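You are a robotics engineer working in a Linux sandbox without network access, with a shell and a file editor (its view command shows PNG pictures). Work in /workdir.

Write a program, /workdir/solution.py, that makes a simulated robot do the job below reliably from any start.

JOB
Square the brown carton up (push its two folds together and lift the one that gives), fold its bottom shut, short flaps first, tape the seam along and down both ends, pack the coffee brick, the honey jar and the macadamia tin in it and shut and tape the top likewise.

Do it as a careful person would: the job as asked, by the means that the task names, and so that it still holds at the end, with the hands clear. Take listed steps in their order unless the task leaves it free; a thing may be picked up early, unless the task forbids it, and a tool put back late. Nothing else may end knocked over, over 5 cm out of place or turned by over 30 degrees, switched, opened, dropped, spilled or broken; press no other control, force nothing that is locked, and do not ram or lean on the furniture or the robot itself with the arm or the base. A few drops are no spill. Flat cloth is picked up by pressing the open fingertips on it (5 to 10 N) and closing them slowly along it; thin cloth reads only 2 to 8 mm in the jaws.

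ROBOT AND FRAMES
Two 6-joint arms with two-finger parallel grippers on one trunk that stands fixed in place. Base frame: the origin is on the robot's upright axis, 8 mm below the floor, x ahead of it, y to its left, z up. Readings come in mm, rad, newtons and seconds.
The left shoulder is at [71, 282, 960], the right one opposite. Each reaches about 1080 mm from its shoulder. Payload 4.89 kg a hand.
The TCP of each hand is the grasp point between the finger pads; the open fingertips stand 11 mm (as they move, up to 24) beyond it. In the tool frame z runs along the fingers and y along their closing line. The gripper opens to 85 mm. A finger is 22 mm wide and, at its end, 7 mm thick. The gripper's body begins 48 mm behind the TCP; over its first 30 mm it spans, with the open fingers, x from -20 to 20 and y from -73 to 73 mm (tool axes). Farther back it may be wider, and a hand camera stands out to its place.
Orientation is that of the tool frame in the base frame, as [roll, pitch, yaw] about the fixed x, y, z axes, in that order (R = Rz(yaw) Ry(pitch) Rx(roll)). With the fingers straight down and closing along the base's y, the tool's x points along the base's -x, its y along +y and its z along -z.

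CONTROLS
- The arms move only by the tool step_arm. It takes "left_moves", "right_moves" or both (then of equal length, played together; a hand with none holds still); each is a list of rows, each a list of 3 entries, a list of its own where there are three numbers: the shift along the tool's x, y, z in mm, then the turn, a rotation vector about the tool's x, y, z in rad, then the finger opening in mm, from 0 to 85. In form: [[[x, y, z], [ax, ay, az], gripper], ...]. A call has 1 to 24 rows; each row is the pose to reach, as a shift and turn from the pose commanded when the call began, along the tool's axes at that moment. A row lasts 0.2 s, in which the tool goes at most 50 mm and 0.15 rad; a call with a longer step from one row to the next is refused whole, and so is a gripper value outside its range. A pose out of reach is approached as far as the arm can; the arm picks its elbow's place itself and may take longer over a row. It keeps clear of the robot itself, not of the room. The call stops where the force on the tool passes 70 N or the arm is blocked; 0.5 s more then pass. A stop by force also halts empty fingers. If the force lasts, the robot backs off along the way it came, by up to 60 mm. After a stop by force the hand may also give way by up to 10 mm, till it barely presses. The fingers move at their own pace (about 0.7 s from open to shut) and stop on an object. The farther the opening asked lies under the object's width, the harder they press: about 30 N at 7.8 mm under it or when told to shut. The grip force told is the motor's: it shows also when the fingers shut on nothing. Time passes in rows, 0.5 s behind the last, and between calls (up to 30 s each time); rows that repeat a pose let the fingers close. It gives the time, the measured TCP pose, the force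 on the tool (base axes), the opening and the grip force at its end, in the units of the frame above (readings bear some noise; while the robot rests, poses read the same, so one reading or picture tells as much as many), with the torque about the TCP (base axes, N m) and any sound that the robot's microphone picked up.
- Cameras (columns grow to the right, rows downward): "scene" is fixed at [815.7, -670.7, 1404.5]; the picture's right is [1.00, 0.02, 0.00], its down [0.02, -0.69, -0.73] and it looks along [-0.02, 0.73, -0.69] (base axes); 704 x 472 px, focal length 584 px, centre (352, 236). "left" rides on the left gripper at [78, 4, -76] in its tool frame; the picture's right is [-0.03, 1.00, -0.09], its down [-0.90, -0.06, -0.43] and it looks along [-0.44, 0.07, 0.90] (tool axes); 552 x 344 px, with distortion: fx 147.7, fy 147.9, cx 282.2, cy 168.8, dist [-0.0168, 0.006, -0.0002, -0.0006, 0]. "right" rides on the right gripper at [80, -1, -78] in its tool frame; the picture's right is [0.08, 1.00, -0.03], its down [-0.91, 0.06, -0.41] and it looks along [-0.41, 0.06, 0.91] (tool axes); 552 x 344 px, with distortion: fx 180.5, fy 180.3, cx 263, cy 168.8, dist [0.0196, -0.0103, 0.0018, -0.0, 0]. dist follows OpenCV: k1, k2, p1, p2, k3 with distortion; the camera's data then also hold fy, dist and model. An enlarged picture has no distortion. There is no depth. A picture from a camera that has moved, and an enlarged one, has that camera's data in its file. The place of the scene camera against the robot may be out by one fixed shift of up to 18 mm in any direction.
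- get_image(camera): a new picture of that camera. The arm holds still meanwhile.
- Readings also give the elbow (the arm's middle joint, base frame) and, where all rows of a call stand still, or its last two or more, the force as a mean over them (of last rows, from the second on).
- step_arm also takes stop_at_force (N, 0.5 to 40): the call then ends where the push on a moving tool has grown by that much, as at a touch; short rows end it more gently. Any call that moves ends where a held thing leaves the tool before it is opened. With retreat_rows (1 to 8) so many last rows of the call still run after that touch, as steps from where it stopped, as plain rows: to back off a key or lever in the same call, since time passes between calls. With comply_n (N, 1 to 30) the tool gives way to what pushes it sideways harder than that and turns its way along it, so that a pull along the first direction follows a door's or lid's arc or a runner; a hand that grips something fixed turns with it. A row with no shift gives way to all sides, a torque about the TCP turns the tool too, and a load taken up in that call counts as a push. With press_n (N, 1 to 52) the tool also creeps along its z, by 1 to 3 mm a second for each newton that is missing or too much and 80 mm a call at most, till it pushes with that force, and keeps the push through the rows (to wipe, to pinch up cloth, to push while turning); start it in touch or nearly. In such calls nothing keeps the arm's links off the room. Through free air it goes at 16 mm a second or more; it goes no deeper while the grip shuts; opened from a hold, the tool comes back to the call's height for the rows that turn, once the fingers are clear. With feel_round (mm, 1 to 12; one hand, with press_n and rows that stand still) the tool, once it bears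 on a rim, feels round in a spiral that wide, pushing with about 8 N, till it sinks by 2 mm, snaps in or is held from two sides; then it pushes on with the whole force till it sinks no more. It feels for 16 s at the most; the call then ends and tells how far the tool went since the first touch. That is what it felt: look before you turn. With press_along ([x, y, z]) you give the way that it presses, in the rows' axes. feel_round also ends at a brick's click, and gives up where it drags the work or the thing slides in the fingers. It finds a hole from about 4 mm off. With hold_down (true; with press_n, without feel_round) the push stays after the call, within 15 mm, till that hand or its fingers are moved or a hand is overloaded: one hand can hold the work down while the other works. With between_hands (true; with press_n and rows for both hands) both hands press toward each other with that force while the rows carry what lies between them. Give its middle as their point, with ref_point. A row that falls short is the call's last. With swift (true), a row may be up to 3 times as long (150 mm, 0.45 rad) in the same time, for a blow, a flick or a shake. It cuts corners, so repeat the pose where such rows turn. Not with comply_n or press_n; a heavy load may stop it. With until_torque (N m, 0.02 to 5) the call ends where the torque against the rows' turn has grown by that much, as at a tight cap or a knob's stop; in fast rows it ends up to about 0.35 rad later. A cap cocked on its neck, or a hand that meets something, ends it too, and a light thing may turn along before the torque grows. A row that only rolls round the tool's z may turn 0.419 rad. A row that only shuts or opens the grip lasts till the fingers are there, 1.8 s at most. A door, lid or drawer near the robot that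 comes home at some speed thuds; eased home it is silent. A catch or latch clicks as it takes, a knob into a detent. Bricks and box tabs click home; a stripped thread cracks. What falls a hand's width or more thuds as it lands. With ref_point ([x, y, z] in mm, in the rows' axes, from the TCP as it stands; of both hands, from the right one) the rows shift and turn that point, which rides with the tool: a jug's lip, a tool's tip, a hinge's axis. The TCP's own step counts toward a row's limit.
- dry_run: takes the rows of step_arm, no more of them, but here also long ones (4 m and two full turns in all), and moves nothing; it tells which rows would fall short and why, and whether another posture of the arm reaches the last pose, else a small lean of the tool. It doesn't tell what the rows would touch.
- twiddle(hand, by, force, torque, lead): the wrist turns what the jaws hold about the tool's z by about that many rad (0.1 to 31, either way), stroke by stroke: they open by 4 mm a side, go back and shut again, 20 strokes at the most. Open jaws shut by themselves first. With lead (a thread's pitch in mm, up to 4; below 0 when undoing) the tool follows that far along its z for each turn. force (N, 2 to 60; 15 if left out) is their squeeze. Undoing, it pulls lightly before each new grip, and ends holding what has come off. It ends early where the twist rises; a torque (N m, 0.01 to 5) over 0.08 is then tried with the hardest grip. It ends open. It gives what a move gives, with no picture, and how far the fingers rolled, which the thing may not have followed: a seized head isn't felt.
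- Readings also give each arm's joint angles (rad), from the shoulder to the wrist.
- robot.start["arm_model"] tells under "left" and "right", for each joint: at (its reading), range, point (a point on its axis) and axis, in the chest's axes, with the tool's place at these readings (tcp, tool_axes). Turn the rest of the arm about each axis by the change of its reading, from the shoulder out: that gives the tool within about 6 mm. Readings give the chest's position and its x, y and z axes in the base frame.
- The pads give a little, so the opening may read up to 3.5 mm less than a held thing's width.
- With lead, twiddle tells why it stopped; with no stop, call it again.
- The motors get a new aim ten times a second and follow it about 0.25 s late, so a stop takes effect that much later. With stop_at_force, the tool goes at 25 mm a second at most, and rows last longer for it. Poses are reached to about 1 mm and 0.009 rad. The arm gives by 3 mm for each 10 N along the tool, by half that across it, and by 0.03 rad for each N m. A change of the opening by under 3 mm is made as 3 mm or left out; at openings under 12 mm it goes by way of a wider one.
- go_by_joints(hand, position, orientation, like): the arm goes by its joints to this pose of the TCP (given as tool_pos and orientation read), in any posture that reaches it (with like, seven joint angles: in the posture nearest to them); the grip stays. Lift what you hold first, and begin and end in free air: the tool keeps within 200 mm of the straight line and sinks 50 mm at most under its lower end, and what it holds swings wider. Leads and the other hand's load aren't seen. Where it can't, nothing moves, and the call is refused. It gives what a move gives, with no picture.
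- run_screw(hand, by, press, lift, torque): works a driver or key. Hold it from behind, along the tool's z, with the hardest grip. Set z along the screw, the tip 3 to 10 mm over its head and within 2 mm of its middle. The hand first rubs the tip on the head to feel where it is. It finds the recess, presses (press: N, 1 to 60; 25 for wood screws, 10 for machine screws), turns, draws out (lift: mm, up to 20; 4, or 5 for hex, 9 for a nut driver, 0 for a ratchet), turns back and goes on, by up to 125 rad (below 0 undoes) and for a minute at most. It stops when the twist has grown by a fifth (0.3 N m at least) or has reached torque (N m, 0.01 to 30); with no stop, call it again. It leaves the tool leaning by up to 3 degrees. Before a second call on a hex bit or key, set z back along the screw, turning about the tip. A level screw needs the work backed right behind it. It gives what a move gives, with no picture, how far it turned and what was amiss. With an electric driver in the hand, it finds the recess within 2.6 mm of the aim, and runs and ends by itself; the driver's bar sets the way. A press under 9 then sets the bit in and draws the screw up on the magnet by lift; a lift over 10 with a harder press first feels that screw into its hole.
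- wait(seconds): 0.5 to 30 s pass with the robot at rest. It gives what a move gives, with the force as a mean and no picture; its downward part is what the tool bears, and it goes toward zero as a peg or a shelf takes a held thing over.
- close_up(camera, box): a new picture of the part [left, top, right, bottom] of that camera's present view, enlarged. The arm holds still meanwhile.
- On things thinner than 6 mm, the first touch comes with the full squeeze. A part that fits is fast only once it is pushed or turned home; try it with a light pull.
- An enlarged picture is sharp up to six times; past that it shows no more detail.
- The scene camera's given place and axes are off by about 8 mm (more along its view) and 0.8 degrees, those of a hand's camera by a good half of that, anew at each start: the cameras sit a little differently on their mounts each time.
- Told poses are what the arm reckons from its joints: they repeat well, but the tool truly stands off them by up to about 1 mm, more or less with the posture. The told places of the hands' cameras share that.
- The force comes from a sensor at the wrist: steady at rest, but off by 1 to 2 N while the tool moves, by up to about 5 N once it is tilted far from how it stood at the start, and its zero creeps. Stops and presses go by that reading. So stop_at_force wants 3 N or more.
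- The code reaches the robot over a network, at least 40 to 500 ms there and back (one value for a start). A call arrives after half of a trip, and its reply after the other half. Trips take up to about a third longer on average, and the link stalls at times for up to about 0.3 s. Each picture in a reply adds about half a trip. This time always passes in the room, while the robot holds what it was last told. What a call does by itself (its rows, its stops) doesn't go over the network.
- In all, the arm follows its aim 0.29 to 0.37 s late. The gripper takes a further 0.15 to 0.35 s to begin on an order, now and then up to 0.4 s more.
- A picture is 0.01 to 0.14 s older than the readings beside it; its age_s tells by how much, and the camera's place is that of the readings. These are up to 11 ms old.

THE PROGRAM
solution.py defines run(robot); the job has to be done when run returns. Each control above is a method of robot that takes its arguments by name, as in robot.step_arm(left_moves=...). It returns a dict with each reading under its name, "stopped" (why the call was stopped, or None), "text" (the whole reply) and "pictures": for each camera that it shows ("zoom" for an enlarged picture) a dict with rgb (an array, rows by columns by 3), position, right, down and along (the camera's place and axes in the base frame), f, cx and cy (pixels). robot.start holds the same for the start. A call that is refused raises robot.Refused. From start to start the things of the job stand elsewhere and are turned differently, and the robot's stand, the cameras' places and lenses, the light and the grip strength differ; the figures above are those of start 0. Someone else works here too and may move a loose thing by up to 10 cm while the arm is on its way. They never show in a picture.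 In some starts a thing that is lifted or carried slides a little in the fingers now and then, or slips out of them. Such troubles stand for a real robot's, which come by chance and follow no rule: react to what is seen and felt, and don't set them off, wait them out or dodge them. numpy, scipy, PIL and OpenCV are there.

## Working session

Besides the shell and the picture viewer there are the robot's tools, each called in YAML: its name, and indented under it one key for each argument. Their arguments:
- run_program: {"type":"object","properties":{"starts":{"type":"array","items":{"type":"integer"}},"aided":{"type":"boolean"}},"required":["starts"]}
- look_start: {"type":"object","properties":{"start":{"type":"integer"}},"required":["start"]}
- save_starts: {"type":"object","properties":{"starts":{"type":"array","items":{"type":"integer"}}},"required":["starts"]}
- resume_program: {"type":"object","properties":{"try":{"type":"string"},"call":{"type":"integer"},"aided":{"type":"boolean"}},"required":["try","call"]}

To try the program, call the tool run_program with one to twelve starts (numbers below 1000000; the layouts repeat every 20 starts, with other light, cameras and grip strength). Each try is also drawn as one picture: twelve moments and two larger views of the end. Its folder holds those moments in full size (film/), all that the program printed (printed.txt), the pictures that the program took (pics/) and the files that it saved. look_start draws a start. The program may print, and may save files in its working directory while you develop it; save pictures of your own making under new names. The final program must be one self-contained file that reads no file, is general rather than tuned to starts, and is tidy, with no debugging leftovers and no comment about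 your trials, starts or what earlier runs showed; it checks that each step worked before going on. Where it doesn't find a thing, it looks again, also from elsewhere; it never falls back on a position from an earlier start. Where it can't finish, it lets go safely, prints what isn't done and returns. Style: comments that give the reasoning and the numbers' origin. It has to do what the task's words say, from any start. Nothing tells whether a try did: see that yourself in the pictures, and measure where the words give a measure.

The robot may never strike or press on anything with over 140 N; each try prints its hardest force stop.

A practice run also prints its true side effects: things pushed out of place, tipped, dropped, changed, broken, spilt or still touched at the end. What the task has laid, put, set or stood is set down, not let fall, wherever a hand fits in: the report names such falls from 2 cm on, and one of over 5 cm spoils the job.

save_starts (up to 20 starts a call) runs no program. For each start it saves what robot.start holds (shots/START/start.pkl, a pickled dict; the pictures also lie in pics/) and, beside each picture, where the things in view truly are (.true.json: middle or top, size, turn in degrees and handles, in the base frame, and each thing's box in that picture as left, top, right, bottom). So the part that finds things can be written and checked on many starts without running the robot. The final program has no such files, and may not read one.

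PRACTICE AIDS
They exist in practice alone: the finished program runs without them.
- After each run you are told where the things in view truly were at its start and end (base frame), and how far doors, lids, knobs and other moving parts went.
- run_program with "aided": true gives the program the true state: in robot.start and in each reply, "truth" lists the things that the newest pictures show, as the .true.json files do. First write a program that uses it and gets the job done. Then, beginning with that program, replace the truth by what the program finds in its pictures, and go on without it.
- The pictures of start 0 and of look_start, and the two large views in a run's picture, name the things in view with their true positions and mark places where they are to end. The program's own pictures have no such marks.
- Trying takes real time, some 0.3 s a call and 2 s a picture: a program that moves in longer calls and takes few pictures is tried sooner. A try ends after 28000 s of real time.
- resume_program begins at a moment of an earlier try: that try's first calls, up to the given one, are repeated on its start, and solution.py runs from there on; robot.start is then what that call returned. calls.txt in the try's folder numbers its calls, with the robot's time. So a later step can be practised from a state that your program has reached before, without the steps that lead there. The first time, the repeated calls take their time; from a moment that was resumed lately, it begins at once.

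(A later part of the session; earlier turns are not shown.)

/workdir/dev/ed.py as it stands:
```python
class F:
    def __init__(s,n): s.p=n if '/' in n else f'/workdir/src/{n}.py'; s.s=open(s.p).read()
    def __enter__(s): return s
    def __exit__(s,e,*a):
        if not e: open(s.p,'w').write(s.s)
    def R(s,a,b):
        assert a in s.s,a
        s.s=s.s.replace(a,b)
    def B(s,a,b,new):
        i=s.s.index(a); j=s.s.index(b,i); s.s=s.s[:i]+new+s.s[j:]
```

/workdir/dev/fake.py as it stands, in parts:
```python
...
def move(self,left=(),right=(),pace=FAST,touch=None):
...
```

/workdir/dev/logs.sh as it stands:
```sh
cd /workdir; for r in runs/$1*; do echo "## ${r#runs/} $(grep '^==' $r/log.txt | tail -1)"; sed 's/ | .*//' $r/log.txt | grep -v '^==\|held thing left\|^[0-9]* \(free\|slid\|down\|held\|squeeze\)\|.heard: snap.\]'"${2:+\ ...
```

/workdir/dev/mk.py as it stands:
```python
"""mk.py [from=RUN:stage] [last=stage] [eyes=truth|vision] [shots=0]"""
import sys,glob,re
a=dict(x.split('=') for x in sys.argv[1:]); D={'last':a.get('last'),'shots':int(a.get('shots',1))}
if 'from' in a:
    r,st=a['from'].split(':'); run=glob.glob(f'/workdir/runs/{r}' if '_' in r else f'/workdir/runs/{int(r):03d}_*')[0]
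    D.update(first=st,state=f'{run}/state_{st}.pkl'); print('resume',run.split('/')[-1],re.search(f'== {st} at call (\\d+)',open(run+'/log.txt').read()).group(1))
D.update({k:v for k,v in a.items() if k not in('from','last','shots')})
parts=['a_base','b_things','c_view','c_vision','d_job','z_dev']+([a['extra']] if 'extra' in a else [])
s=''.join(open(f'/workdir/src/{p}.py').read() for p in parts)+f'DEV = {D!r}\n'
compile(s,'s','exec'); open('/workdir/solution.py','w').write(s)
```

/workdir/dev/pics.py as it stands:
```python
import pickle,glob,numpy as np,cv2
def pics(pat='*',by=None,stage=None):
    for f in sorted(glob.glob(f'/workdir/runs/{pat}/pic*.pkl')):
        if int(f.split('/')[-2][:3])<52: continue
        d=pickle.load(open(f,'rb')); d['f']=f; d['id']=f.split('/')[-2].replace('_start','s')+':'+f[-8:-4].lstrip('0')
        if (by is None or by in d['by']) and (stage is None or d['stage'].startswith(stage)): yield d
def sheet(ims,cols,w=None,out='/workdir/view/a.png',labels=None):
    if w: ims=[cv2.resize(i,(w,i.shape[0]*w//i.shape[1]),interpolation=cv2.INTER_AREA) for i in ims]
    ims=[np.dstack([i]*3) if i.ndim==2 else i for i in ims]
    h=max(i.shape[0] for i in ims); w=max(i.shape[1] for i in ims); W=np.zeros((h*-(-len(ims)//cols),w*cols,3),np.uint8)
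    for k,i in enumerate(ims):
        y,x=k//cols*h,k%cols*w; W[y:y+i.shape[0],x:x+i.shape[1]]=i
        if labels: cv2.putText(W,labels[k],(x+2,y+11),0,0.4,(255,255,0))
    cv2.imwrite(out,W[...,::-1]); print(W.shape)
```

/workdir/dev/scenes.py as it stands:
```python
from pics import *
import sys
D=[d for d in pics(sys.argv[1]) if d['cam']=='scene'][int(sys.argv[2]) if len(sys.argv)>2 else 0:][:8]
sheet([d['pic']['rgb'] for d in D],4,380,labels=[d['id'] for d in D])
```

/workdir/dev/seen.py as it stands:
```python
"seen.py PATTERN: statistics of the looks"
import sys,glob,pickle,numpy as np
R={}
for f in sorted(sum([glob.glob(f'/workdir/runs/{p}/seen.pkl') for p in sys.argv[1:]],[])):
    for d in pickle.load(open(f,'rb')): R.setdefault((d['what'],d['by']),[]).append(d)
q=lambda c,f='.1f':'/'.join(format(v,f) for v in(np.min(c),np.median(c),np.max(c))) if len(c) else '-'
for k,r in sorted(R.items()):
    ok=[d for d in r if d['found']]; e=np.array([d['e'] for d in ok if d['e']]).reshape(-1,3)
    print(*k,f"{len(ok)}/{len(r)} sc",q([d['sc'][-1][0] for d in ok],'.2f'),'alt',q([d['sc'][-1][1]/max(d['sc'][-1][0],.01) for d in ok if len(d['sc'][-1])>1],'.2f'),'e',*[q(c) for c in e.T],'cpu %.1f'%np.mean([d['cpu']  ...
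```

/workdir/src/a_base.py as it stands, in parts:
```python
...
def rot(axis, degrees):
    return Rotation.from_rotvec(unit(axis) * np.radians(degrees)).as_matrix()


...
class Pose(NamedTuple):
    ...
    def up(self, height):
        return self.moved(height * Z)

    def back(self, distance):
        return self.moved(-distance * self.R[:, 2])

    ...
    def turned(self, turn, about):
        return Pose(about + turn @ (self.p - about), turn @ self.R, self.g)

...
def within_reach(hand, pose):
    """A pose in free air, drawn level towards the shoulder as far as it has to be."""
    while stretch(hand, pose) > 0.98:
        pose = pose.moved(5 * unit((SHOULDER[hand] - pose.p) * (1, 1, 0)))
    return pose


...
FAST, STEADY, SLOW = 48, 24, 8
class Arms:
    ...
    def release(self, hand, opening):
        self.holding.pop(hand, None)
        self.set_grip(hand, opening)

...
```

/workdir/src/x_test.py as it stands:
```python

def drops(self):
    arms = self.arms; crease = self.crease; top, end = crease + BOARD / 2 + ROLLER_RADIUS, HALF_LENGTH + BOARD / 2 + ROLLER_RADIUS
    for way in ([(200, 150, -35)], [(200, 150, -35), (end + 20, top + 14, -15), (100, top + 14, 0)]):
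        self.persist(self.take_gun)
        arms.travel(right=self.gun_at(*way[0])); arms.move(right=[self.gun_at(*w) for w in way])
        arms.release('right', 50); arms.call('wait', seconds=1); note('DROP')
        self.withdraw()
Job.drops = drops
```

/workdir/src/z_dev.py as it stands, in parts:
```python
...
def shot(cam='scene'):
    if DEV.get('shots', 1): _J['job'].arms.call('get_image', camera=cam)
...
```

```bash
cd /workdir && sh dev/logs.sh 061; python3 dev/scenes.py '061*'
```

```text
## 061_start5 == turn_over at call 465 t=908.8
 [189] ['heard: snap, thud']; see[195] gun ODD (1026,-455,123) true (1027,-458,123) 90 0.29 0.06 0.76 0.48;208 dragged; see[215] gun ODD (918,-461,122) true (918,-463,121) 90 0.32 0.16 0.76 0.47;['right hand out of reach, approached as far as the arm can: row 8 (row 8: joint 3 at its end (1 is at the shoulder); short by 6.0 mm and 0.087 rad)'];take_gun: a pose is out of reach; trying again;220 trouble take_gun:1362 right_gun:1338 move:269; see[240] gun ODD (957,-490,-4) true (953,-491,-5) 90 0.2 0.35 0.75 0.63;260 slip [-2.3 -1.2 3.6 -1. ];264 DROP; see[275] gun ODD (989,-269,149) true (991,-270,148) 90 0.27 0.06 0.73 0.44;287 dragged; see[294] gun ODD (911,-344,149) true (913,-345,148) 90 0.32 0.15 0.76 0.44;['right hand out of reach, approached as far as the arm can: row 7 (row 7: joint 3 at its end (1 is at the shoulder); short by 5.0 mm and 0.07 rad)'];take_gun: a pose is out of reach; trying again;299 trouble take_gun:1362 right_gun:1338 move:269; see[318] gun ODD (955,-489,-4) true (951,-490,-5) 90 0.2 0.35 0.75 0.64;338 slip None;take_gun: the tape gun has shifted in the fingers; trying again;338 trouble take_gun:1383 find_roller:1390; [366] ['heard: rip, snap'];367 DROP; [368] ['heard: thud']; see[378] gun (1057,-200,67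) true (1057,-204,68) 0.58 0.21 0.32 0.23;387 slip [-3.1 -0.4 -0.3 -1.4];391 slip [-3.2 -0.2 -0.2 -1. ]; roll 0/1 0/1 1/1;401 slip [-2.8 0.1 -1.3 -1.3]; roll 7/1 7/1 7/1 7/1;412 slip [-3.1 -0. -1.1 -1.4]; roll 9++/0 8/1 8/1 8/1;427 slip [-2.7 -0.7 -1.4 -1.5]; roll 3/1 3/1 4/1;465 taped [36.5 38.2 44.1];

(508, 1520, 3)
```

```bash
cd /workdir && PYTHONPATH=dev python3 - <<'E'
from ed import F
with F('d_job') as f:
    f.B("            arms.move(right=[held.turned(rot(place.R","        # The roller is 283",'''            tipped = [within_reach('right', held.turned(rot(place.R[:, 0], -part * tilt), edge)) for part in (0, 0.2, 0.4, 0.55)]
            arms.move(right=tipped, pace=SLOW); shot()
            arms.release('right', 50)
            return arms.move(right=[within_reach('right', arms.aim['right'].back(40).up(z)) for z in (0, 130)], pace=SLOW)
''')
    f.R("np.abs(slip).max() > 2.5","np.abs(slip).max() > 4.5")
E
cp -r src old/src_061; python3 dev/mk.py
```

```text
(no output)
```

run_program:
  starts: [3,11,2,10,12,13]
  aided: true

```text
start 3: the program ran to its end; ended at 790 s after 430 calls; force stops 0; side effects: order coffee is still touched; picture: runs/062_start3/film.png
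truly, at the start (base frame, mm): brown carton middle [818.0, -220.0, 735.0], turned -81.0 degrees; coffee brick middle [1037.0, 107.0, 758.0], turned 65.0 degrees; brown carton inside top [774.0, -227.0, 812.0], turned -81.0 degrees; honey jar middle [850.0, 18.0, 766.0], turned 121.0 degrees; macadamia tin middle [850.0, 164.0, 762.0], turned -151.0 degrees; brown carton left bottom flap middle [730.0, -204.0, 742.0], turned to 0.0 degrees (shut 90.0, open 0.0); brown carton front bottom flap middle [731.0, -234.0, 735.0], turned to 0.0 degrees (shut 90.0, open 0.0); brown carton back bottom flap middle [755.0, -382.0, 744.0], turned to 0.0 degrees (shut 90.0, open 0.0); brown carton right bottom flap middle [763.0, -411.0, 738.0], turned to -0.0 degrees (shut 90.0, open 0.0); brown carton left wall middle [814.0, -190.0, 742.0], turned to 2.0 degrees (shut 90.0, open 0.0); brown carton back wall middle [842.0, -368.0, 744.0], turned to 178.0 degrees (shut 90.0, open 0.0)
truly, at the end (base frame, mm): brown carton middle [867.0, -58.0, 786.0], turned -92.0 degrees; coffee brick middle [1046.0, 104.0, 762.0], turned 63.0 degrees; brown carton inside top [791.0, -54.0, 741.0], turned -92.0 degrees; honey jar middle [750.0, 235.0, 766.0], turned 136.0 degrees; macadamia tin middle [890.0, 215.0, 762.0], turned -136.0 degrees; brown carton left wall middle [795.0, 52.0, 786.0], turned to 89.9 degrees (shut 90.0, open 0.0); brown carton front top flap middle [867.0, -58.0, 875.0], turned to 0.5 degrees (shut 90.0, open 0.0); brown carton left top flap middle [795.0, 51.0, 871.0], turned to 1.5 degrees (shut 90.0, open 0.0); brown carton left bottom flap middle [793.0, 14.0, 739.0], turned to 89.9 degrees (shut 90.0, open 0.0); brown carton front bottom flap middle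 [829.0, -56.0, 735.0], turned to 90.2 degrees (shut 90.0, open 0.0); brown carton right top flap middle [786.0, -160.0, 871.0], turned to 1.5 degrees (shut 90.0, open 0.0); brown carton back bottom flap middle [752.0, -53.0, 735.0], turned to 90.2 degrees (shut 90.0, open 0.0); shed mug middle [1322.0, 291.0, 784.0], turned -166.0 degrees; brown carton back wall middle [714.0, -51.0, 786.0], turned to 90.1 degrees (shut 90.0, open 0.0); brown carton right wall middle [786.0, -161.0, 786.0], turned to 89.9 degrees (shut 90.0, open 0.0); brown carton back top flap middle [715.0, -51.0, 875.0], turned to 1.2 degrees (shut 90.0, open 0.0)
truly, parts that move: brown carton left bottom flap turns from 90 (shut) to 0 (open) degrees: 0 at the start, 0 to 90 on the way, 89.9 at the end; brown carton front bottom flap turns from 90 (shut) to 0 (open) degrees: 0 at the start, 0 to 90.3 on the way, 90.2 at the end; brown carton back bottom flap turns from 90 (shut) to 0 (open) degrees: 0 at the start, -0.3 to 90.3 on the way, 90.2 at the end; brown carton right bottom flap turns from 90 (shut) to 0 (open) degrees: -0 at the start, -0 to 90 on the way, 89.9 at the end; brown carton left wall turns from 90 (shut) to 0 (open) degrees: 2 at the start, 2 to 135 on the way, 89.9 at the end; brown carton back wall turns from 90 (shut) to 0 (open) degrees: 178 at the start, 45 to 178 on the way, 90.1 at the end; brown carton left top flap turns from 90 (shut) to 0 (open) degrees: 0 at the start, 0 to 2.7 on the way, 1.5 at the end; brown carton front top flap turns from 90 (shut) to 0 (open) degrees: 0 at the start, -0.2 to 2 on the way, 0.5 at the end

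start 11: the program ran to its end; ended at 1105 s after 590 calls; force stops 0; side effects: none; picture: runs/062_start11/film.png
truly, at the start (base frame, mm): brown carton middle [839.0, -120.0, 734.0], turned -87.0 degrees; coffee brick middle [837.0, 145.0, 757.0], turned 69.0 degrees; brown carton inside top [794.0, -122.0, 811.0], turned -87.0 degrees; honey jar middle [736.0, 98.0, 765.0], turned -69.0 degrees; macadamia tin middle [984.0, 182.0, 761.0], turned 29.0 degrees; brown carton back bottom flap middle [758.0, -274.0, 743.0], turned to 0.0 degrees (shut 90.0, open 0.0); brown carton right bottom flap middle [764.0, -304.0, 737.0], turned to -0.0 degrees (shut 90.0, open 0.0); brown carton back wall middle [847.0, -270.0, 743.0], turned to 178.0 degrees (shut 90.0, open 0.0); brown carton front bottom flap middle [750.0, -125.0, 734.0], turned to 0.0 degrees (shut 90.0, open 0.0); brown carton right wall middle [848.0, -300.0, 737.0], turned to 2.0 degrees (shut 90.0, open 0.0); brown carton left bottom flap middle [753.0, -94.0, 740.0], turned to 0.0 degrees (shut 90.0, open 0.0); brown carton left wall middle [837.0, -90.0, 740.0], turned to 2.0 degrees (shut 90.0, open 0.0); brown carton right top flap middle [933.0, -295.0, 737.0], turned to -0.0 degrees (shut 90.0, open 0.0); brown carton back top flap middle [936.0, -265.0, 743.0], turned to 0.0 degrees (shut 90.0, open 0.0)
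truly, at the end (base frame, mm): brown carton middle [877.0, 17.0, 785.0], turned -57.0 degrees; coffee brick middle [821.0, -22.0, 764.0], turned 1.0 degrees; brown carton inside top [813.0, -25.0, 740.0], turned -57.0 degrees; honey jar middle [840.0, -86.0, 772.0], turned -173.0 degrees; macadamia tin middle [788.0, 37.0, 768.0], turned 169.0 degrees; brown carton back top flap middle [781.0, -47.0, 835.0], turned to 90.3 degrees (shut 90.0, open 0.0); brown carton front top flap middle [845.0, -4.0, 835.0], turned to 90.3 degrees (shut 90.0, open 0.0); brown carton left top flap middle [775.0, 32.0, 831.0], turned to 90.0 degrees (shut 90.0, open 0.0); brown carton right top flap middle [850.0, -83.0, 831.0], turned to 90.0 degrees (shut 90.0, open 0.0); brown carton back wall middle [749.0, -68.0, 785.0], turned to 90.3 degrees (shut 90.0, open 0.0); brown carton left wall middle [754.0, 64.0, 785.0], turned to 89.7 degrees (shut 90.0, open 0.0); brown carton right wall middle [871.0, -115.0, 785.0], turned to 89.7 degrees (shut 90.0, open 0.0); brown carton back bottom flap middle [781.0, -47.0, 734.0], turned to 90.0 degrees (shut 90.0, open 0.0); brown carton left bottom flap middle [775.0, 32.0, 738.0], turned to 89.7 degrees (shut 90.0, open 0.0); brown carton front bottom flap middle [845.0, -4.0, 734.0], turned to 90.0 degrees (shut 90.0, open 0.0); carton leaflet middle [1166.0, -155.0, 865.0], turned -82.0 degrees
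truly, parts that move: brown carton back bottom flap turns from 90 (shut) to 0 (open) degrees: 0 at the start, 0 to 90.3 on the way, 90 at the end; brown carton right bottom flap turns from 90 (shut) to 0 (open) degrees: -0 at the start, -0 to 90.3 on the way, 89.7 at the end; brown carton back wall turns from 90 (shut) to 0 (open) degrees: 178 at the start, 45 to 178 on the way, 90.3 at the end; brown carton front bottom flap turns from 90 (shut) to 0 (open) degrees: 0 at the start, 0 to 90.3 on the way, 90 at the end; brown carton right wall turns from 90 (shut) to 0 (open) degrees: 2 at the start, 2 to 135 on the way, 89.7 at the end; brown carton left bottom flap turns from 90 (shut) to 0 (open) degrees: 0 at the start, 0 to 90.4 on the way, 89.7 at the end; brown carton left wall turns from 90 (shut) to 0 (open) degrees: 2 at the start, 2 to 135 on the way, 89.7 at the end; brown carton right top flap turns from 90 (shut) to 0 (open) degrees: -0 at the start, -0 to 90.1 on the way, 90 at the end

start 2: the program ran to its end; ended at 878 s after 541 calls; force stops 0; side effects: none; picture: runs/062_start2/film.png
truly, at the start (base frame, mm): brown carton middle [781.0, 54.0, 736.0], turned -100.0 degrees; coffee brick middle [982.0, 121.0, 759.0], turned 39.0 degrees; brown carton inside top [737.0, 62.0, 812.0], turned -100.0 degrees; honey jar middle [755.0, 301.0, 767.0], turned 167.0 degrees; macadamia tin middle [825.0, 204.0, 763.0], turned 177.0 degrees; brown carton back bottom flap middle [667.0, -77.0, 745.0], turned to 0.0 degrees (shut 90.0, open 0.0); brown carton right bottom flap middle [665.0, -107.0, 738.0], turned to -0.0 degrees (shut 90.0, open 0.0); brown carton right wall middle [749.0, -123.0, 738.0], turned to 2.0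 degrees (shut 90.0, open 0.0); brown carton back wall middle [754.0, -93.0, 745.0], turned to 178.0 degrees (shut 90.0, open 0.0); brown carton front bottom flap middle [694.0, 70.0, 736.0], turned to 0.0 degrees (shut 90.0, open 0.0); brown carton left bottom flap middle [703.0, 99.0, 742.0], turned to 0.0 degrees (shut 90.0, open 0.0); brown carton right top flap middle [832.0, -138.0, 738.0], turned to -0.0 degrees (shut 90.0, open 0.0); brown carton back top flap middle [842.0, -109.0, 745.0], turned to 0.0 degrees (shut 90.0, open 0.0)
truly, at the end (base frame, mm): brown carton middle [868.0, -56.0, 786.0], turned -92.0 degrees; coffee brick middle [800.0, -59.0, 766.0], turned -35.0 degrees; brown carton inside top [791.0, -54.0, 742.0], turned -92.0 degrees; honey jar middle [755.0, 301.0, 767.0], turned 167.0 degrees; macadamia tin middle [807.0, 7.0, 770.0], turned -139.0 degrees; brown carton back top flap middle [715.0, -52.0, 875.0], turned to 0.5 degrees (shut 90.0, open 0.0); brown carton left top flap middle [794.0, 52.0, 871.0], turned to 1.5 degrees (shut 90.0, open 0.0); brown carton right top flap middle [788.0, -160.0, 871.0], turned to 1.5 degrees (shut 90.0, open 0.0); brown carton front top flap middle [868.0, -56.0, 875.0], turned to 0.4 degrees (shut 90.0, open 0.0); brown carton back wall middle [714.0, -52.0, 786.0], turned to 90.5 degrees (shut 90.0, open 0.0); brown carton left wall middle [794.0, 53.0, 786.0], turned to 89.5 degrees (shut 90.0, open 0.0); brown carton right wall middle [788.0, -161.0, 786.0], turned to 89.5 degrees (shut 90.0, open 0.0); brown carton back bottom flap middle [752.0, -54.0, 736.0], turned to 90.2 degrees (shut 90.0, open 0.0); brown carton left bottom flap middle [793.0, 14.0, 739.0], turned to 89.9 degrees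 (shut 90.0, open 0.0); brown carton right bottom flap middle [789.0, -123.0, 739.0], turned to 89.9 degrees (shut 90.0, open 0.0); brown carton front bottom flap middle [830.0, -55.0, 736.0], turned to 90.2 degrees (shut 90.0, open 0.0)
truly, parts that move: brown carton back bottom flap turns from 90 (shut) to 0 (open) degrees: 0 at the start, -0.1 to 90.3 on the way, 90.2 at the end; brown carton right bottom flap turns from 90 (shut) to 0 (open) degrees: -0 at the start, -0 to 90.7 on the way, 89.9 at the end; brown carton right wall turns from 90 (shut) to 0 (open) degrees: 2 at the start, 2 to 135 on the way, 89.5 at the end; brown carton back wall turns from 90 (shut) to 0 (open) degrees: 178 at the start, 45 to 178 on the way, 90.5 at the end; brown carton front bottom flap turns from 90 (shut) to 0 (open) degrees: 0 at the start, 0 to 90.3 on the way, 90.2 at the end; brown carton left bottom flap turns from 90 (shut) to 0 (open) degrees: 0 at the start, 0 to 90.2 on the way, 89.9 at the end; brown carton right top flap turns from 90 (shut) to 0 (open) degrees: -0 at the start, -0 to 2.3 on the way, 1.5 at the end; brown carton back top flap turns from 90 (shut) to 0 (open) degrees: 0 at the start, 0 to 1.8 on the way, 0.5 at the end

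start 10: the program ran to its end; ended at 1057 s after 566 calls; force stops 0; side effects: none; picture: runs/062_start10/film.png
truly, at the start (base frame, mm): coffee brick middle [763.0, 131.0, 766.0], turned 23.0 degrees; brown carton inside top [823.0, -157.0, 819.0], turned -142.0 degrees; honey jar middle [832.0, 236.0, 774.0], turned -178.0 degrees; macadamia tin middle [715.0, -101.0, 770.0], turned -47.0 degrees; brown carton right wall middle [709.0, -304.0, 745.0], turned to 2.0 degrees (shut 90.0, open 0.0); brown carton right bottom flap middle [657.0, -237.0, 745.0], turned to -0.0 degrees (shut 90.0, open 0.0); brown carton back wall middle [733.0, -285.0, 752.0], turned to 178.0 degrees (shut 90.0, open 0.0); brown carton back bottom flap middle [678.0, -215.0, 752.0], turned to 0.0 degrees (shut 90.0, open 0.0); brown carton back top flap middle [788.0, -355.0, 752.0], turned to 0.0 degrees (shut 90.0, open 0.0); brown carton front bottom flap middle [796.0, -123.0, 743.0], turned to 0.0 degrees (shut 90.0, open 0.0); red tape gun middle [874.0, -502.0, 770.0], turned 30.0 degrees; brown carton left bottom flap middle [822.0, -107.0, 749.0], turned to 0.0 degrees (shut 90.0, open 0.0); brown carton front top flap middle [906.0, -262.0, 743.0], turned to 0.0 degrees (shut 90.0, open 0.0); brown carton left wall middle [874.0, -174.0, 749.0], turned to 2.0 degrees (shut 90.0, open 0.0)
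truly, at the end (base frame, mm): brown carton middle [880.0, 16.0, 793.0], turned -57.0 degrees; coffee brick middle [822.0, -23.0, 773.0], turned 1.0 degrees; brown carton inside top [816.0, -26.0, 749.0], turned -57.0 degrees; honey jar middle [840.0, -85.0, 781.0], turned 98.0 degrees; macadamia tin middle [790.0, 35.0, 777.0], turned 63.0 degrees; brown carton back top flap middle [781.0, -44.0, 844.0], turned to 90.3 degrees (shut 90.0, open 0.0); brown carton front top flap middle [848.0, -5.0, 844.0], turned to 90.3 degrees (shut 90.0, open 0.0); brown carton left top flap middle [775.0, 32.0, 840.0], turned to 90.0 degrees (shut 90.0, open 0.0); brown carton right top flap middle [853.0, -81.0, 840.0], turned to 90.0 degrees (shut 90.0, open 0.0); brown carton back wall middle [749.0, -65.0, 793.0], turned to 88.3 degrees (shut 90.0, open 0.0); brown carton left wall middle [755.0, 65.0, 793.0], turned to 91.7 degrees (shut 90.0, open 0.0); brown carton right wall middle [873.0, -114.0, 793.0], turned to 91.7 degrees (shut 90.0, open 0.0); brown carton back bottom flap middle [781.0, -44.0, 743.0], turned to 90.0 degrees (shut 90.0, open 0.0); brown carton left bottom flap middle [775.0, 32.0, 746.0], turned to 89.7 degrees (shut 90.0, open 0.0); brown carton right bottom flap middle [853.0, -81.0, 746.0], turned to 89.7 degrees (shut 90.0, open 0.0); brown carton front bottom flap middle [848.0, -5.0, 743.0], turned to 90.0 degrees (shut 90.0, open 0.0)
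truly, parts that move: brown carton right wall turns from 90 (shut) to 0 (open) degrees: 2 at the start, 2 to 135 on the way, 91.7 at the end; brown carton right bottom flap turns from 90 (shut) to 0 (open) degrees: -0 at the start, -0 to 90 on the way, 89.7 at the end; brown carton back wall turns from 90 (shut) to 0 (open) degrees: 178 at the start, 45 to 178 on the way, 88.3 at the end; brown carton back bottom flap turns from 90 (shut) to 0 (open) degrees: 0 at the start, 0 to 90.3 on the way, 90 at the end; brown carton back top flap turns from 90 (shut) to 0 (open) degrees: 0 at the start, -0.4 to 90.3 on the way, 90.3 at the end; brown carton front bottom flap turns from 90 (shut) to 0 (open) degrees: 0 at the start, 0 to 90.3 on the way, 90 at the end; brown carton left bottom flap turns from 90 (shut) to 0 (open) degrees: 0 at the start, 0 to 90.8 on the way, 89.7 at the end; brown carton front top flap turns from 90 (shut) to 0 (open) degrees: 0 at the start, -0.2 to 90.3 on the way, 90.3 at the end

start 12: the program ran to its end; ended at 1178 s after 583 calls; force stops 0; side effects: none; picture: runs/062_start12/film.png
truly, at the start (base frame, mm): coffee brick middle [800.0, -57.0, 770.0], turned -178.0 degrees; brown carton inside top [706.0, -227.0, 824.0], turned -99.0 degrees; honey jar middle [754.0, 122.0, 778.0], turned 65.0 degrees; macadamia tin middle [926.0, -14.0, 774.0], turned -179.0 degrees; brown carton back bottom flap middle [638.0, -368.0, 756.0], turned to 0.0 degrees (shut 90.0, open 0.0); brown carton right bottom flap middle [637.0, -398.0, 750.0], turned to -0.0 degrees (shut 90.0, open 0.0); brown carton back wall middle [726.0, -382.0, 756.0], turned to 178.0 degrees (shut 90.0, open 0.0); brown carton right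 wall middle [721.0, -412.0, 750.0], turned to 2.0 degrees (shut 90.0, open 0.0); brown carton front bottom flap middle [663.0, -220.0, 747.0], turned to 0.0 degrees (shut 90.0, open 0.0); brown carton left bottom flap middle [671.0, -191.0, 753.0], turned to 0.0 degrees (shut 90.0, open 0.0); brown carton left wall middle [755.0, -205.0, 753.0], turned to 2.0 degrees (shut 90.0, open 0.0); brown carton back top flap middle [813.0, -397.0, 756.0], turned to 0.0 degrees (shut 90.0, open 0.0); brown carton right top flap middle [804.0, -426.0, 750.0], turned to -0.0 degrees (shut 90.0, open 0.0); brown carton front top flap middle [838.0, -249.0, 747.0], turned to 0.0 degrees (shut 90.0, open 0.0); brown carton left top flap middle [839.0, -219.0, 753.0], turned to 0.0 degrees (shut 90.0, open 0.0); red tape gun middle [841.0, -594.0, 774.0], turned 54.0 degrees
truly, at the end (base frame, mm): brown carton middle [878.0, 16.0, 798.0], turned -57.0 degrees; coffee brick middle [823.0, -23.0, 777.0], turned -178.0 degrees; brown carton inside top [814.0, -26.0, 753.0], turned -57.0 degrees; honey jar middle [839.0, -85.0, 785.0], turned -4.0 degrees; macadamia tin middle [789.0, 37.0, 781.0], turned -71.0 degrees; brown carton back top flap middle [782.0, -48.0, 848.0], turned to 90.3 degrees (shut 90.0, open 0.0); brown carton front top flap middle [846.0, -4.0, 848.0], turned to 90.3 degrees (shut 90.0, open 0.0); brown carton left top flap middle [777.0, 31.0, 844.0], turned to 90.0 degrees (shut 90.0, open 0.0); brown carton right top flap middle [852.0, -84.0, 844.0], turned to 90.0 degrees (shut 90.0, open 0.0); brown carton back wall middle [750.0, -69.0, 798.0], turned to 90.7 degrees (shut 90.0, open 0.0); brown carton left wall middle [756.0, 63.0, 798.0], turned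 to 89.3 degrees (shut 90.0, open 0.0); brown carton right wall middle [873.0, -116.0, 798.0], turned to 89.3 degrees (shut 90.0, open 0.0); brown carton back bottom flap middle [782.0, -48.0, 747.0], turned to 90.0 degrees (shut 90.0, open 0.0); brown carton left bottom flap middle [777.0, 31.0, 751.0], turned to 89.7 degrees (shut 90.0, open 0.0); brown carton front bottom flap middle [846.0, -4.0, 747.0], turned to 90.0 degrees (shut 90.0, open 0.0)
truly, parts that move: brown carton back bottom flap turns from 90 (shut) to 0 (open) degrees: 0 at the start, -0.5 to 90.3 on the way, 90 at the end; brown carton right bottom flap turns from 90 (shut) to 0 (open) degrees: -0 at the start, -0 to 90.9 on the way, 89.7 at the end; brown carton back wall turns from 90 (shut) to 0 (open) degrees: 178 at the start, 45 to 178 on the way, 90.7 at the end; brown carton right wall turns from 90 (shut) to 0 (open) degrees: 2 at the start, 2 to 135 on the way, 89.3 at the end; brown carton front bottom flap turns from 90 (shut) to 0 (open) degrees: 0 at the start, 0 to 90.3 on the way, 90 at the end; brown carton left bottom flap turns from 90 (shut) to 0 (open) degrees: 0 at the start, 0 to 90.5 on the way, 89.7 at the end; brown carton left wall turns from 90 (shut) to 0 (open) degrees: 2 at the start, 2 to 135 on the way, 89.3 at the end; brown carton back top flap turns from 90 (shut) to 0 (open) degrees: 0 at the start, 0 to 90.3 on the way, 90.3 at the end

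start 13: the program ran to its end; ended at 1089 s after 567 calls; force stops 0; side effects: none; picture: runs/062_start13/film.png
truly, at the start (base frame, mm): brown carton middle [752.0, -128.0, 735.0], turned -87.0 degrees; coffee brick middle [953.0, 42.0, 759.0], turned -153.0 degrees; brown carton inside top [708.0, -130.0, 812.0], turned -87.0 degrees; honey jar middle [845.0, 182.0, 767.0], turned -132.0 degrees; macadamia tin middle [808.0, 29.0, 763.0], turned -158.0 degrees; brown carton back bottom flap middle [672.0, -282.0, 744.0], turned to 0.0 degrees (shut 90.0, open 0.0); brown carton right bottom flap middle [678.0, -312.0, 738.0], turned to -0.0 degrees (shut 90.0, open 0.0); brown carton front bottom flap middle [664.0, -133.0, 735.0], turned to 0.0 degrees (shut 90.0, open 0.0); brown carton left bottom flap middle [666.0, -102.0, 742.0], turned to 0.0 degrees (shut 90.0, open 0.0); brown carton back wall middle [761.0, -277.0, 744.0], turned to 178.0 degrees (shut 90.0, open 0.0); brown carton right wall middle [763.0, -308.0, 738.0], turned to 2.0 degrees (shut 90.0, open 0.0); brown carton left wall middle [751.0, -98.0, 742.0], turned to 2.0 degrees (shut 90.0, open 0.0); brown carton back top flap middle [850.0, -272.0, 744.0], turned to 0.0 degrees (shut 90.0, open 0.0); brown carton right top flap middle [847.0, -303.0, 738.0], turned to -0.0 degrees (shut 90.0, open 0.0); brown carton front top flap middle [841.0, -123.0, 735.0], turned to 0.0 degrees (shut 90.0, open 0.0); brown carton left top flap middle [835.0, -93.0, 742.0], turned to 0.0 degrees (shut 90.0, open 0.0)
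truly, at the end (base frame, mm): brown carton middle [879.0, 18.0, 786.0], turned -57.0 degrees; coffee brick middle [820.0, -20.0, 766.0], turned 1.0 degrees; honey jar middle [840.0, -83.0, 774.0], turned 155.0 degrees; macadamia tin middle [791.0, 39.0, 770.0], turned -50.0 degrees; brown carton back top flap middle [781.0, -44.0, 836.0], turned to 90.3 degrees (shut 90.0, open 0.0); brown carton front top flap middle [847.0, -3.0, 836.0], turned to 90.3 degrees (shut 90.0, open 0.0); brown carton left top flap middle [776.0, 33.0, 833.0], turned to 90.0 degrees (shut 90.0, open 0.0); brown carton right top flap middle [852.0, -81.0, 833.0], turned to 90.0 degrees (shut 90.0, open 0.0); brown carton back wall middle [749.0, -65.0, 786.0], turned to 89.3 degrees (shut 90.0, open 0.0); brown carton left wall middle [755.0, 66.0, 786.0], turned to 90.7 degrees (shut 90.0, open 0.0); brown carton right wall middle [872.0, -113.0, 786.0], turned to 90.7 degrees (shut 90.0, open 0.0); brown carton back bottom flap middle [781.0, -44.0, 735.0], turned to 90.0 degrees (shut 90.0, open 0.0); brown carton left bottom flap middle [776.0, 33.0, 739.0], turned to 89.7 degrees (shut 90.0, open 0.0); brown carton front bottom flap middle [847.0, -3.0, 735.0], turned to 90.0 degrees (shut 90.0, open 0.0)
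truly, parts that move: brown carton back bottom flap turns from 90 (shut) to 0 (open) degrees: 0 at the start, 0 to 90.3 on the way, 90 at the end; brown carton right bottom flap turns from 90 (shut) to 0 (open) degrees: -0 at the start, -0 to 90.9 on the way, 89.7 at the end; brown carton front bottom flap turns from 90 (shut) to 0 (open) degrees: 0 at the start, 0 to 90.3 on the way, 90 at the end; brown carton left bottom flap turns from 90 (shut) to 0 (open) degrees: 0 at the start, 0 to 91 on the way, 89.7 at the end; brown carton back wall turns from 90 (shut) to 0 (open) degrees: 178 at the start, 45 to 178 on the way, 89.3 at the end; brown carton right wall turns from 90 (shut) to 0 (open) degrees: 2 at the start, 2 to 135 on the way, 90.7 at the end; brown carton left wall turns from 90 (shut) to 0 (open) degrees: 2 at the start, 2 to 135 on the way, 90.7 at the end; brown carton back top flap turns from 90 (shut) to 0 (open) degrees: 0 at the start, 0 to 90.3 on the way, 90.3 at the end
```

```bash
cd /workdir && sh dev/logs.sh 062 'roll\( [-0-9]*++/0\)\?\( [-0-9]*/[12]\)\{3,4\}$'; python3 dev/seen.py '062*' | grep 'box\|jar'
```

```text
## 062_start10 == end at call 566 t=1055.3
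32 table -0.7 -2.0 2.0 ;241 slip [ 0.7 -0.1 -4.9 -0.6];298 taped [12.1 13. 22.8]; see[348] box177 (793,-56,-92) true (793,-50,-90) 0.36 0.22; see[356] box177 (792,-56,-91) true (793,-50,-90) 0.39; see[367] box177 (792,-58,-91) true (793,-50,-90) 0.52;377 packed -0.3 [ 1.5 6.8 32.7];406 packed 0.9 [-64.3 13.7 36.7]; see[424] box177 (790,-57,-90) true (792,-51,-90) 0.51;434 packed 0.1 [ 63.7 -12.3 40.7]; see[455] box177 (811,-26,-56) true (808,-21,-56) 0.4;529 slip [ 1.1 -0.6 -5.2 -0.6];566 taped [12. 12.6 22.6];

## 062_start11 == end at call 590 t=1103.9
32 table 0.5 0.8 0.2 ;294 taped [22.1 23.3 40.8];371 packed 4.8 [ 2.9 5.3 31.5];400 packed -0.8 [-64.2 12.7 35.5];pack_good: the left hand is empty; trying again;417 trouble pack_good:1200 take:1010 move:263 check_holds:288; see[438] jar None true (884,329,-87) 0.22 0.26 0.23;459 packed -0.3 [ 65.5 -13.7 39.5];590 taped [24.8 26. 42.5];

## 062_start12 == end at call 583 t=1176.7
32 table 0.4 -1.1 1.8 ;put_aside: the left hand is empty; trying again;42 trouble put_aside:1045 take:1008 grasp:312 set_grip:306 move:258 check_holds:288;309 taped [21. 23.1 39.6];388 packed -0.6 [ 2.7 6.9 31.6];417 packed 0.6 [-64.3 13.5 35.6];445 packed -1.4 [ 65.1 -13.7 39.6];583 taped [20. 21.7 36.1];

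## 062_start13 == end at call 567 t=1087.8
32 table 0.0 -2.1 1.4 ;298 taped [ 7.2 8.1 16.1];377 packed -0.3 [ 2. 5.6 32. ];406 packed 0.1 [-64.2 13.2 36. ];434 packed -0.9 [ 64.4 -13. 40. ];567 taped [ 7.2 7.8 16.6];

## 062_start2 == pack at call 325 t=555.4
32 table 0.3 0.1 -0.4 ; see[125] box157 (821,-33,-91) true (821,-27,-91) 0.42 0.16;277 taped [25. 25.8 37.3];pack_good: the left hand is empty; trying again;343 trouble pack_good:1200 take:1008 grasp:312 set_grip:306 move:258 check_holds:288; see[384] box177 (792,-59,-92) true (789,-54,-91) 0.58;394 packed -0.8 [ 3. 5.6 31.7];pack_good: the left hand is empty; trying again;413 trouble pack_good:1208 fly:1020 move:263 check_holds:288; see[434] tin None true (860,212,162) 0.14 0.14 0.1; see[458] tin None true (807,7,-139) 0.16 0.16 0.15;pack_good: the macadamia tin is not in the carton; trying again;458 trouble pack_good:1215; see[479] tin None true (807,7,-139) 0.18 0.18 0.17; see[484] tin None true (807,7,-139) 0.16 0.3 0.41; see[489] tin None true (807,7,-139) 0.3 0.32 0.42; see[494] tin None true (807,7,-139) 0.2 0.43 0.19;pack_good: the macadamia tin cannot be grasped where it is; trying again;499 trouble pack_good:1199 put_aside:1045 take:992; see[520] tin None true (807,7,-139) 0.16 0.17 0.16; see[525] tin None true (807,7,-139) 0.17 0.22 0.29; see[530] tin None true (807,7,-139) 0.31 0.32 0.16; see[535] tin None true (807,7,-139) 0.21 0.43 0.18;FAIL Trouble('the macadamia tin cannot be grasped where it is') ['pack:1176', 'persist:873', 'pack_good:1199', 'put_aside:1045', 'take:992'];541 fail;

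## 062_start3 == pack at call 332 t=616.5
32 table 0.6 -0.9 1.7 ;282 taped [20. 21.3 31.6];pack_good: a hand met something on its way; trying again;351 trouble pack_good:1199 put_aside:1045 take:1007 ease:275;pack_good: a hand met something on its way; trying again;377 trouble pack_good:1199 put_aside:1045 take:1007 ease:275;pack_good: a hand met something on its way; trying again;403 trouble pack_good:1199 put_aside:1045 take:1007 ease:275;FAIL Trouble('a hand met something on its way') ['pack:1176', 'persist:873', 'pack_good:1199', 'put_aside:1045', 'take:1007', 'ease:275'];430 fail;

box106 find_carton 4/4 sc 0.48/0.54/0.62 alt - e 1.7/2.1/4.5 -2.1/-1.0/-0.4 -1.6/-1.3/-0.7 cpu 0.7
box157 find_carton 24/24 sc 0.29/0.36/0.50 alt 0.28/0.45/0.55 e 0.5/3.0/6.8 -2.0/-0.9/0.6 -0.9/0.1/0.9 cpu 1.4
box177 find_carton 37/37 sc 0.34/0.43/0.55 alt 0.51/0.54/0.61 e -1.5/1.9/6.6 -0.8/2.4/4.0 -2.0/-0.7/0.1 cpu 0.8
box177 pack_good 15/15 sc 0.44/0.51/0.58 alt - e -0.8/4.5/7.9 -1.8/0.7/2.6 -2.8/-1.5/-0.5 cpu 0.2
box180 find_carton 12/12 sc 0.48/0.56/0.62 alt 0.45/0.50/0.60 e 1.8/3.2/4.5 -1.6/-0.7/0.0 0.8/0.8/1.6 cpu 1.1
box251 find_carton 18/18 sc 0.33/0.40/0.49 alt 0.24/0.31/0.36 e 0.0/1.5/4.7 -2.8/-0.6/1.2 0.5/1.3/2.7 cpu 1.1
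jar lies_inside 4/5 sc 0.68/0.72/0.74 alt 0.61/0.63/0.68 e -1.3/-0.3/0.7 -0.4/-0.1/2.4 0.0/0.0/0.0 cpu 0.3
jar search 23/23 sc 0.67/0.76/0.83 alt 0.48/0.59/0.92 e -1.3/0.2/1.6 -2.0/0.9/1.7 0.0/0.0/0.0 cpu 0.3
jar take 11/11 sc 0.63/0.72/0.79 alt 0.40/0.56/0.80 e -1.2/0.2/1.5 -0.7/0.4/1.6 0.0/0.0/0.0 cpu 0.2
```

```bash
cd /workdir && wc -l src/*.py
```

```text
  331 src/a_base.py
  138 src/b_things.py
   50 src/c_truth.py
  179 src/c_view.py
   92 src/c_vision.py
  760 src/d_job.py
    9 src/x_test.py
  113 src/z_dev.py
 1672 total
```

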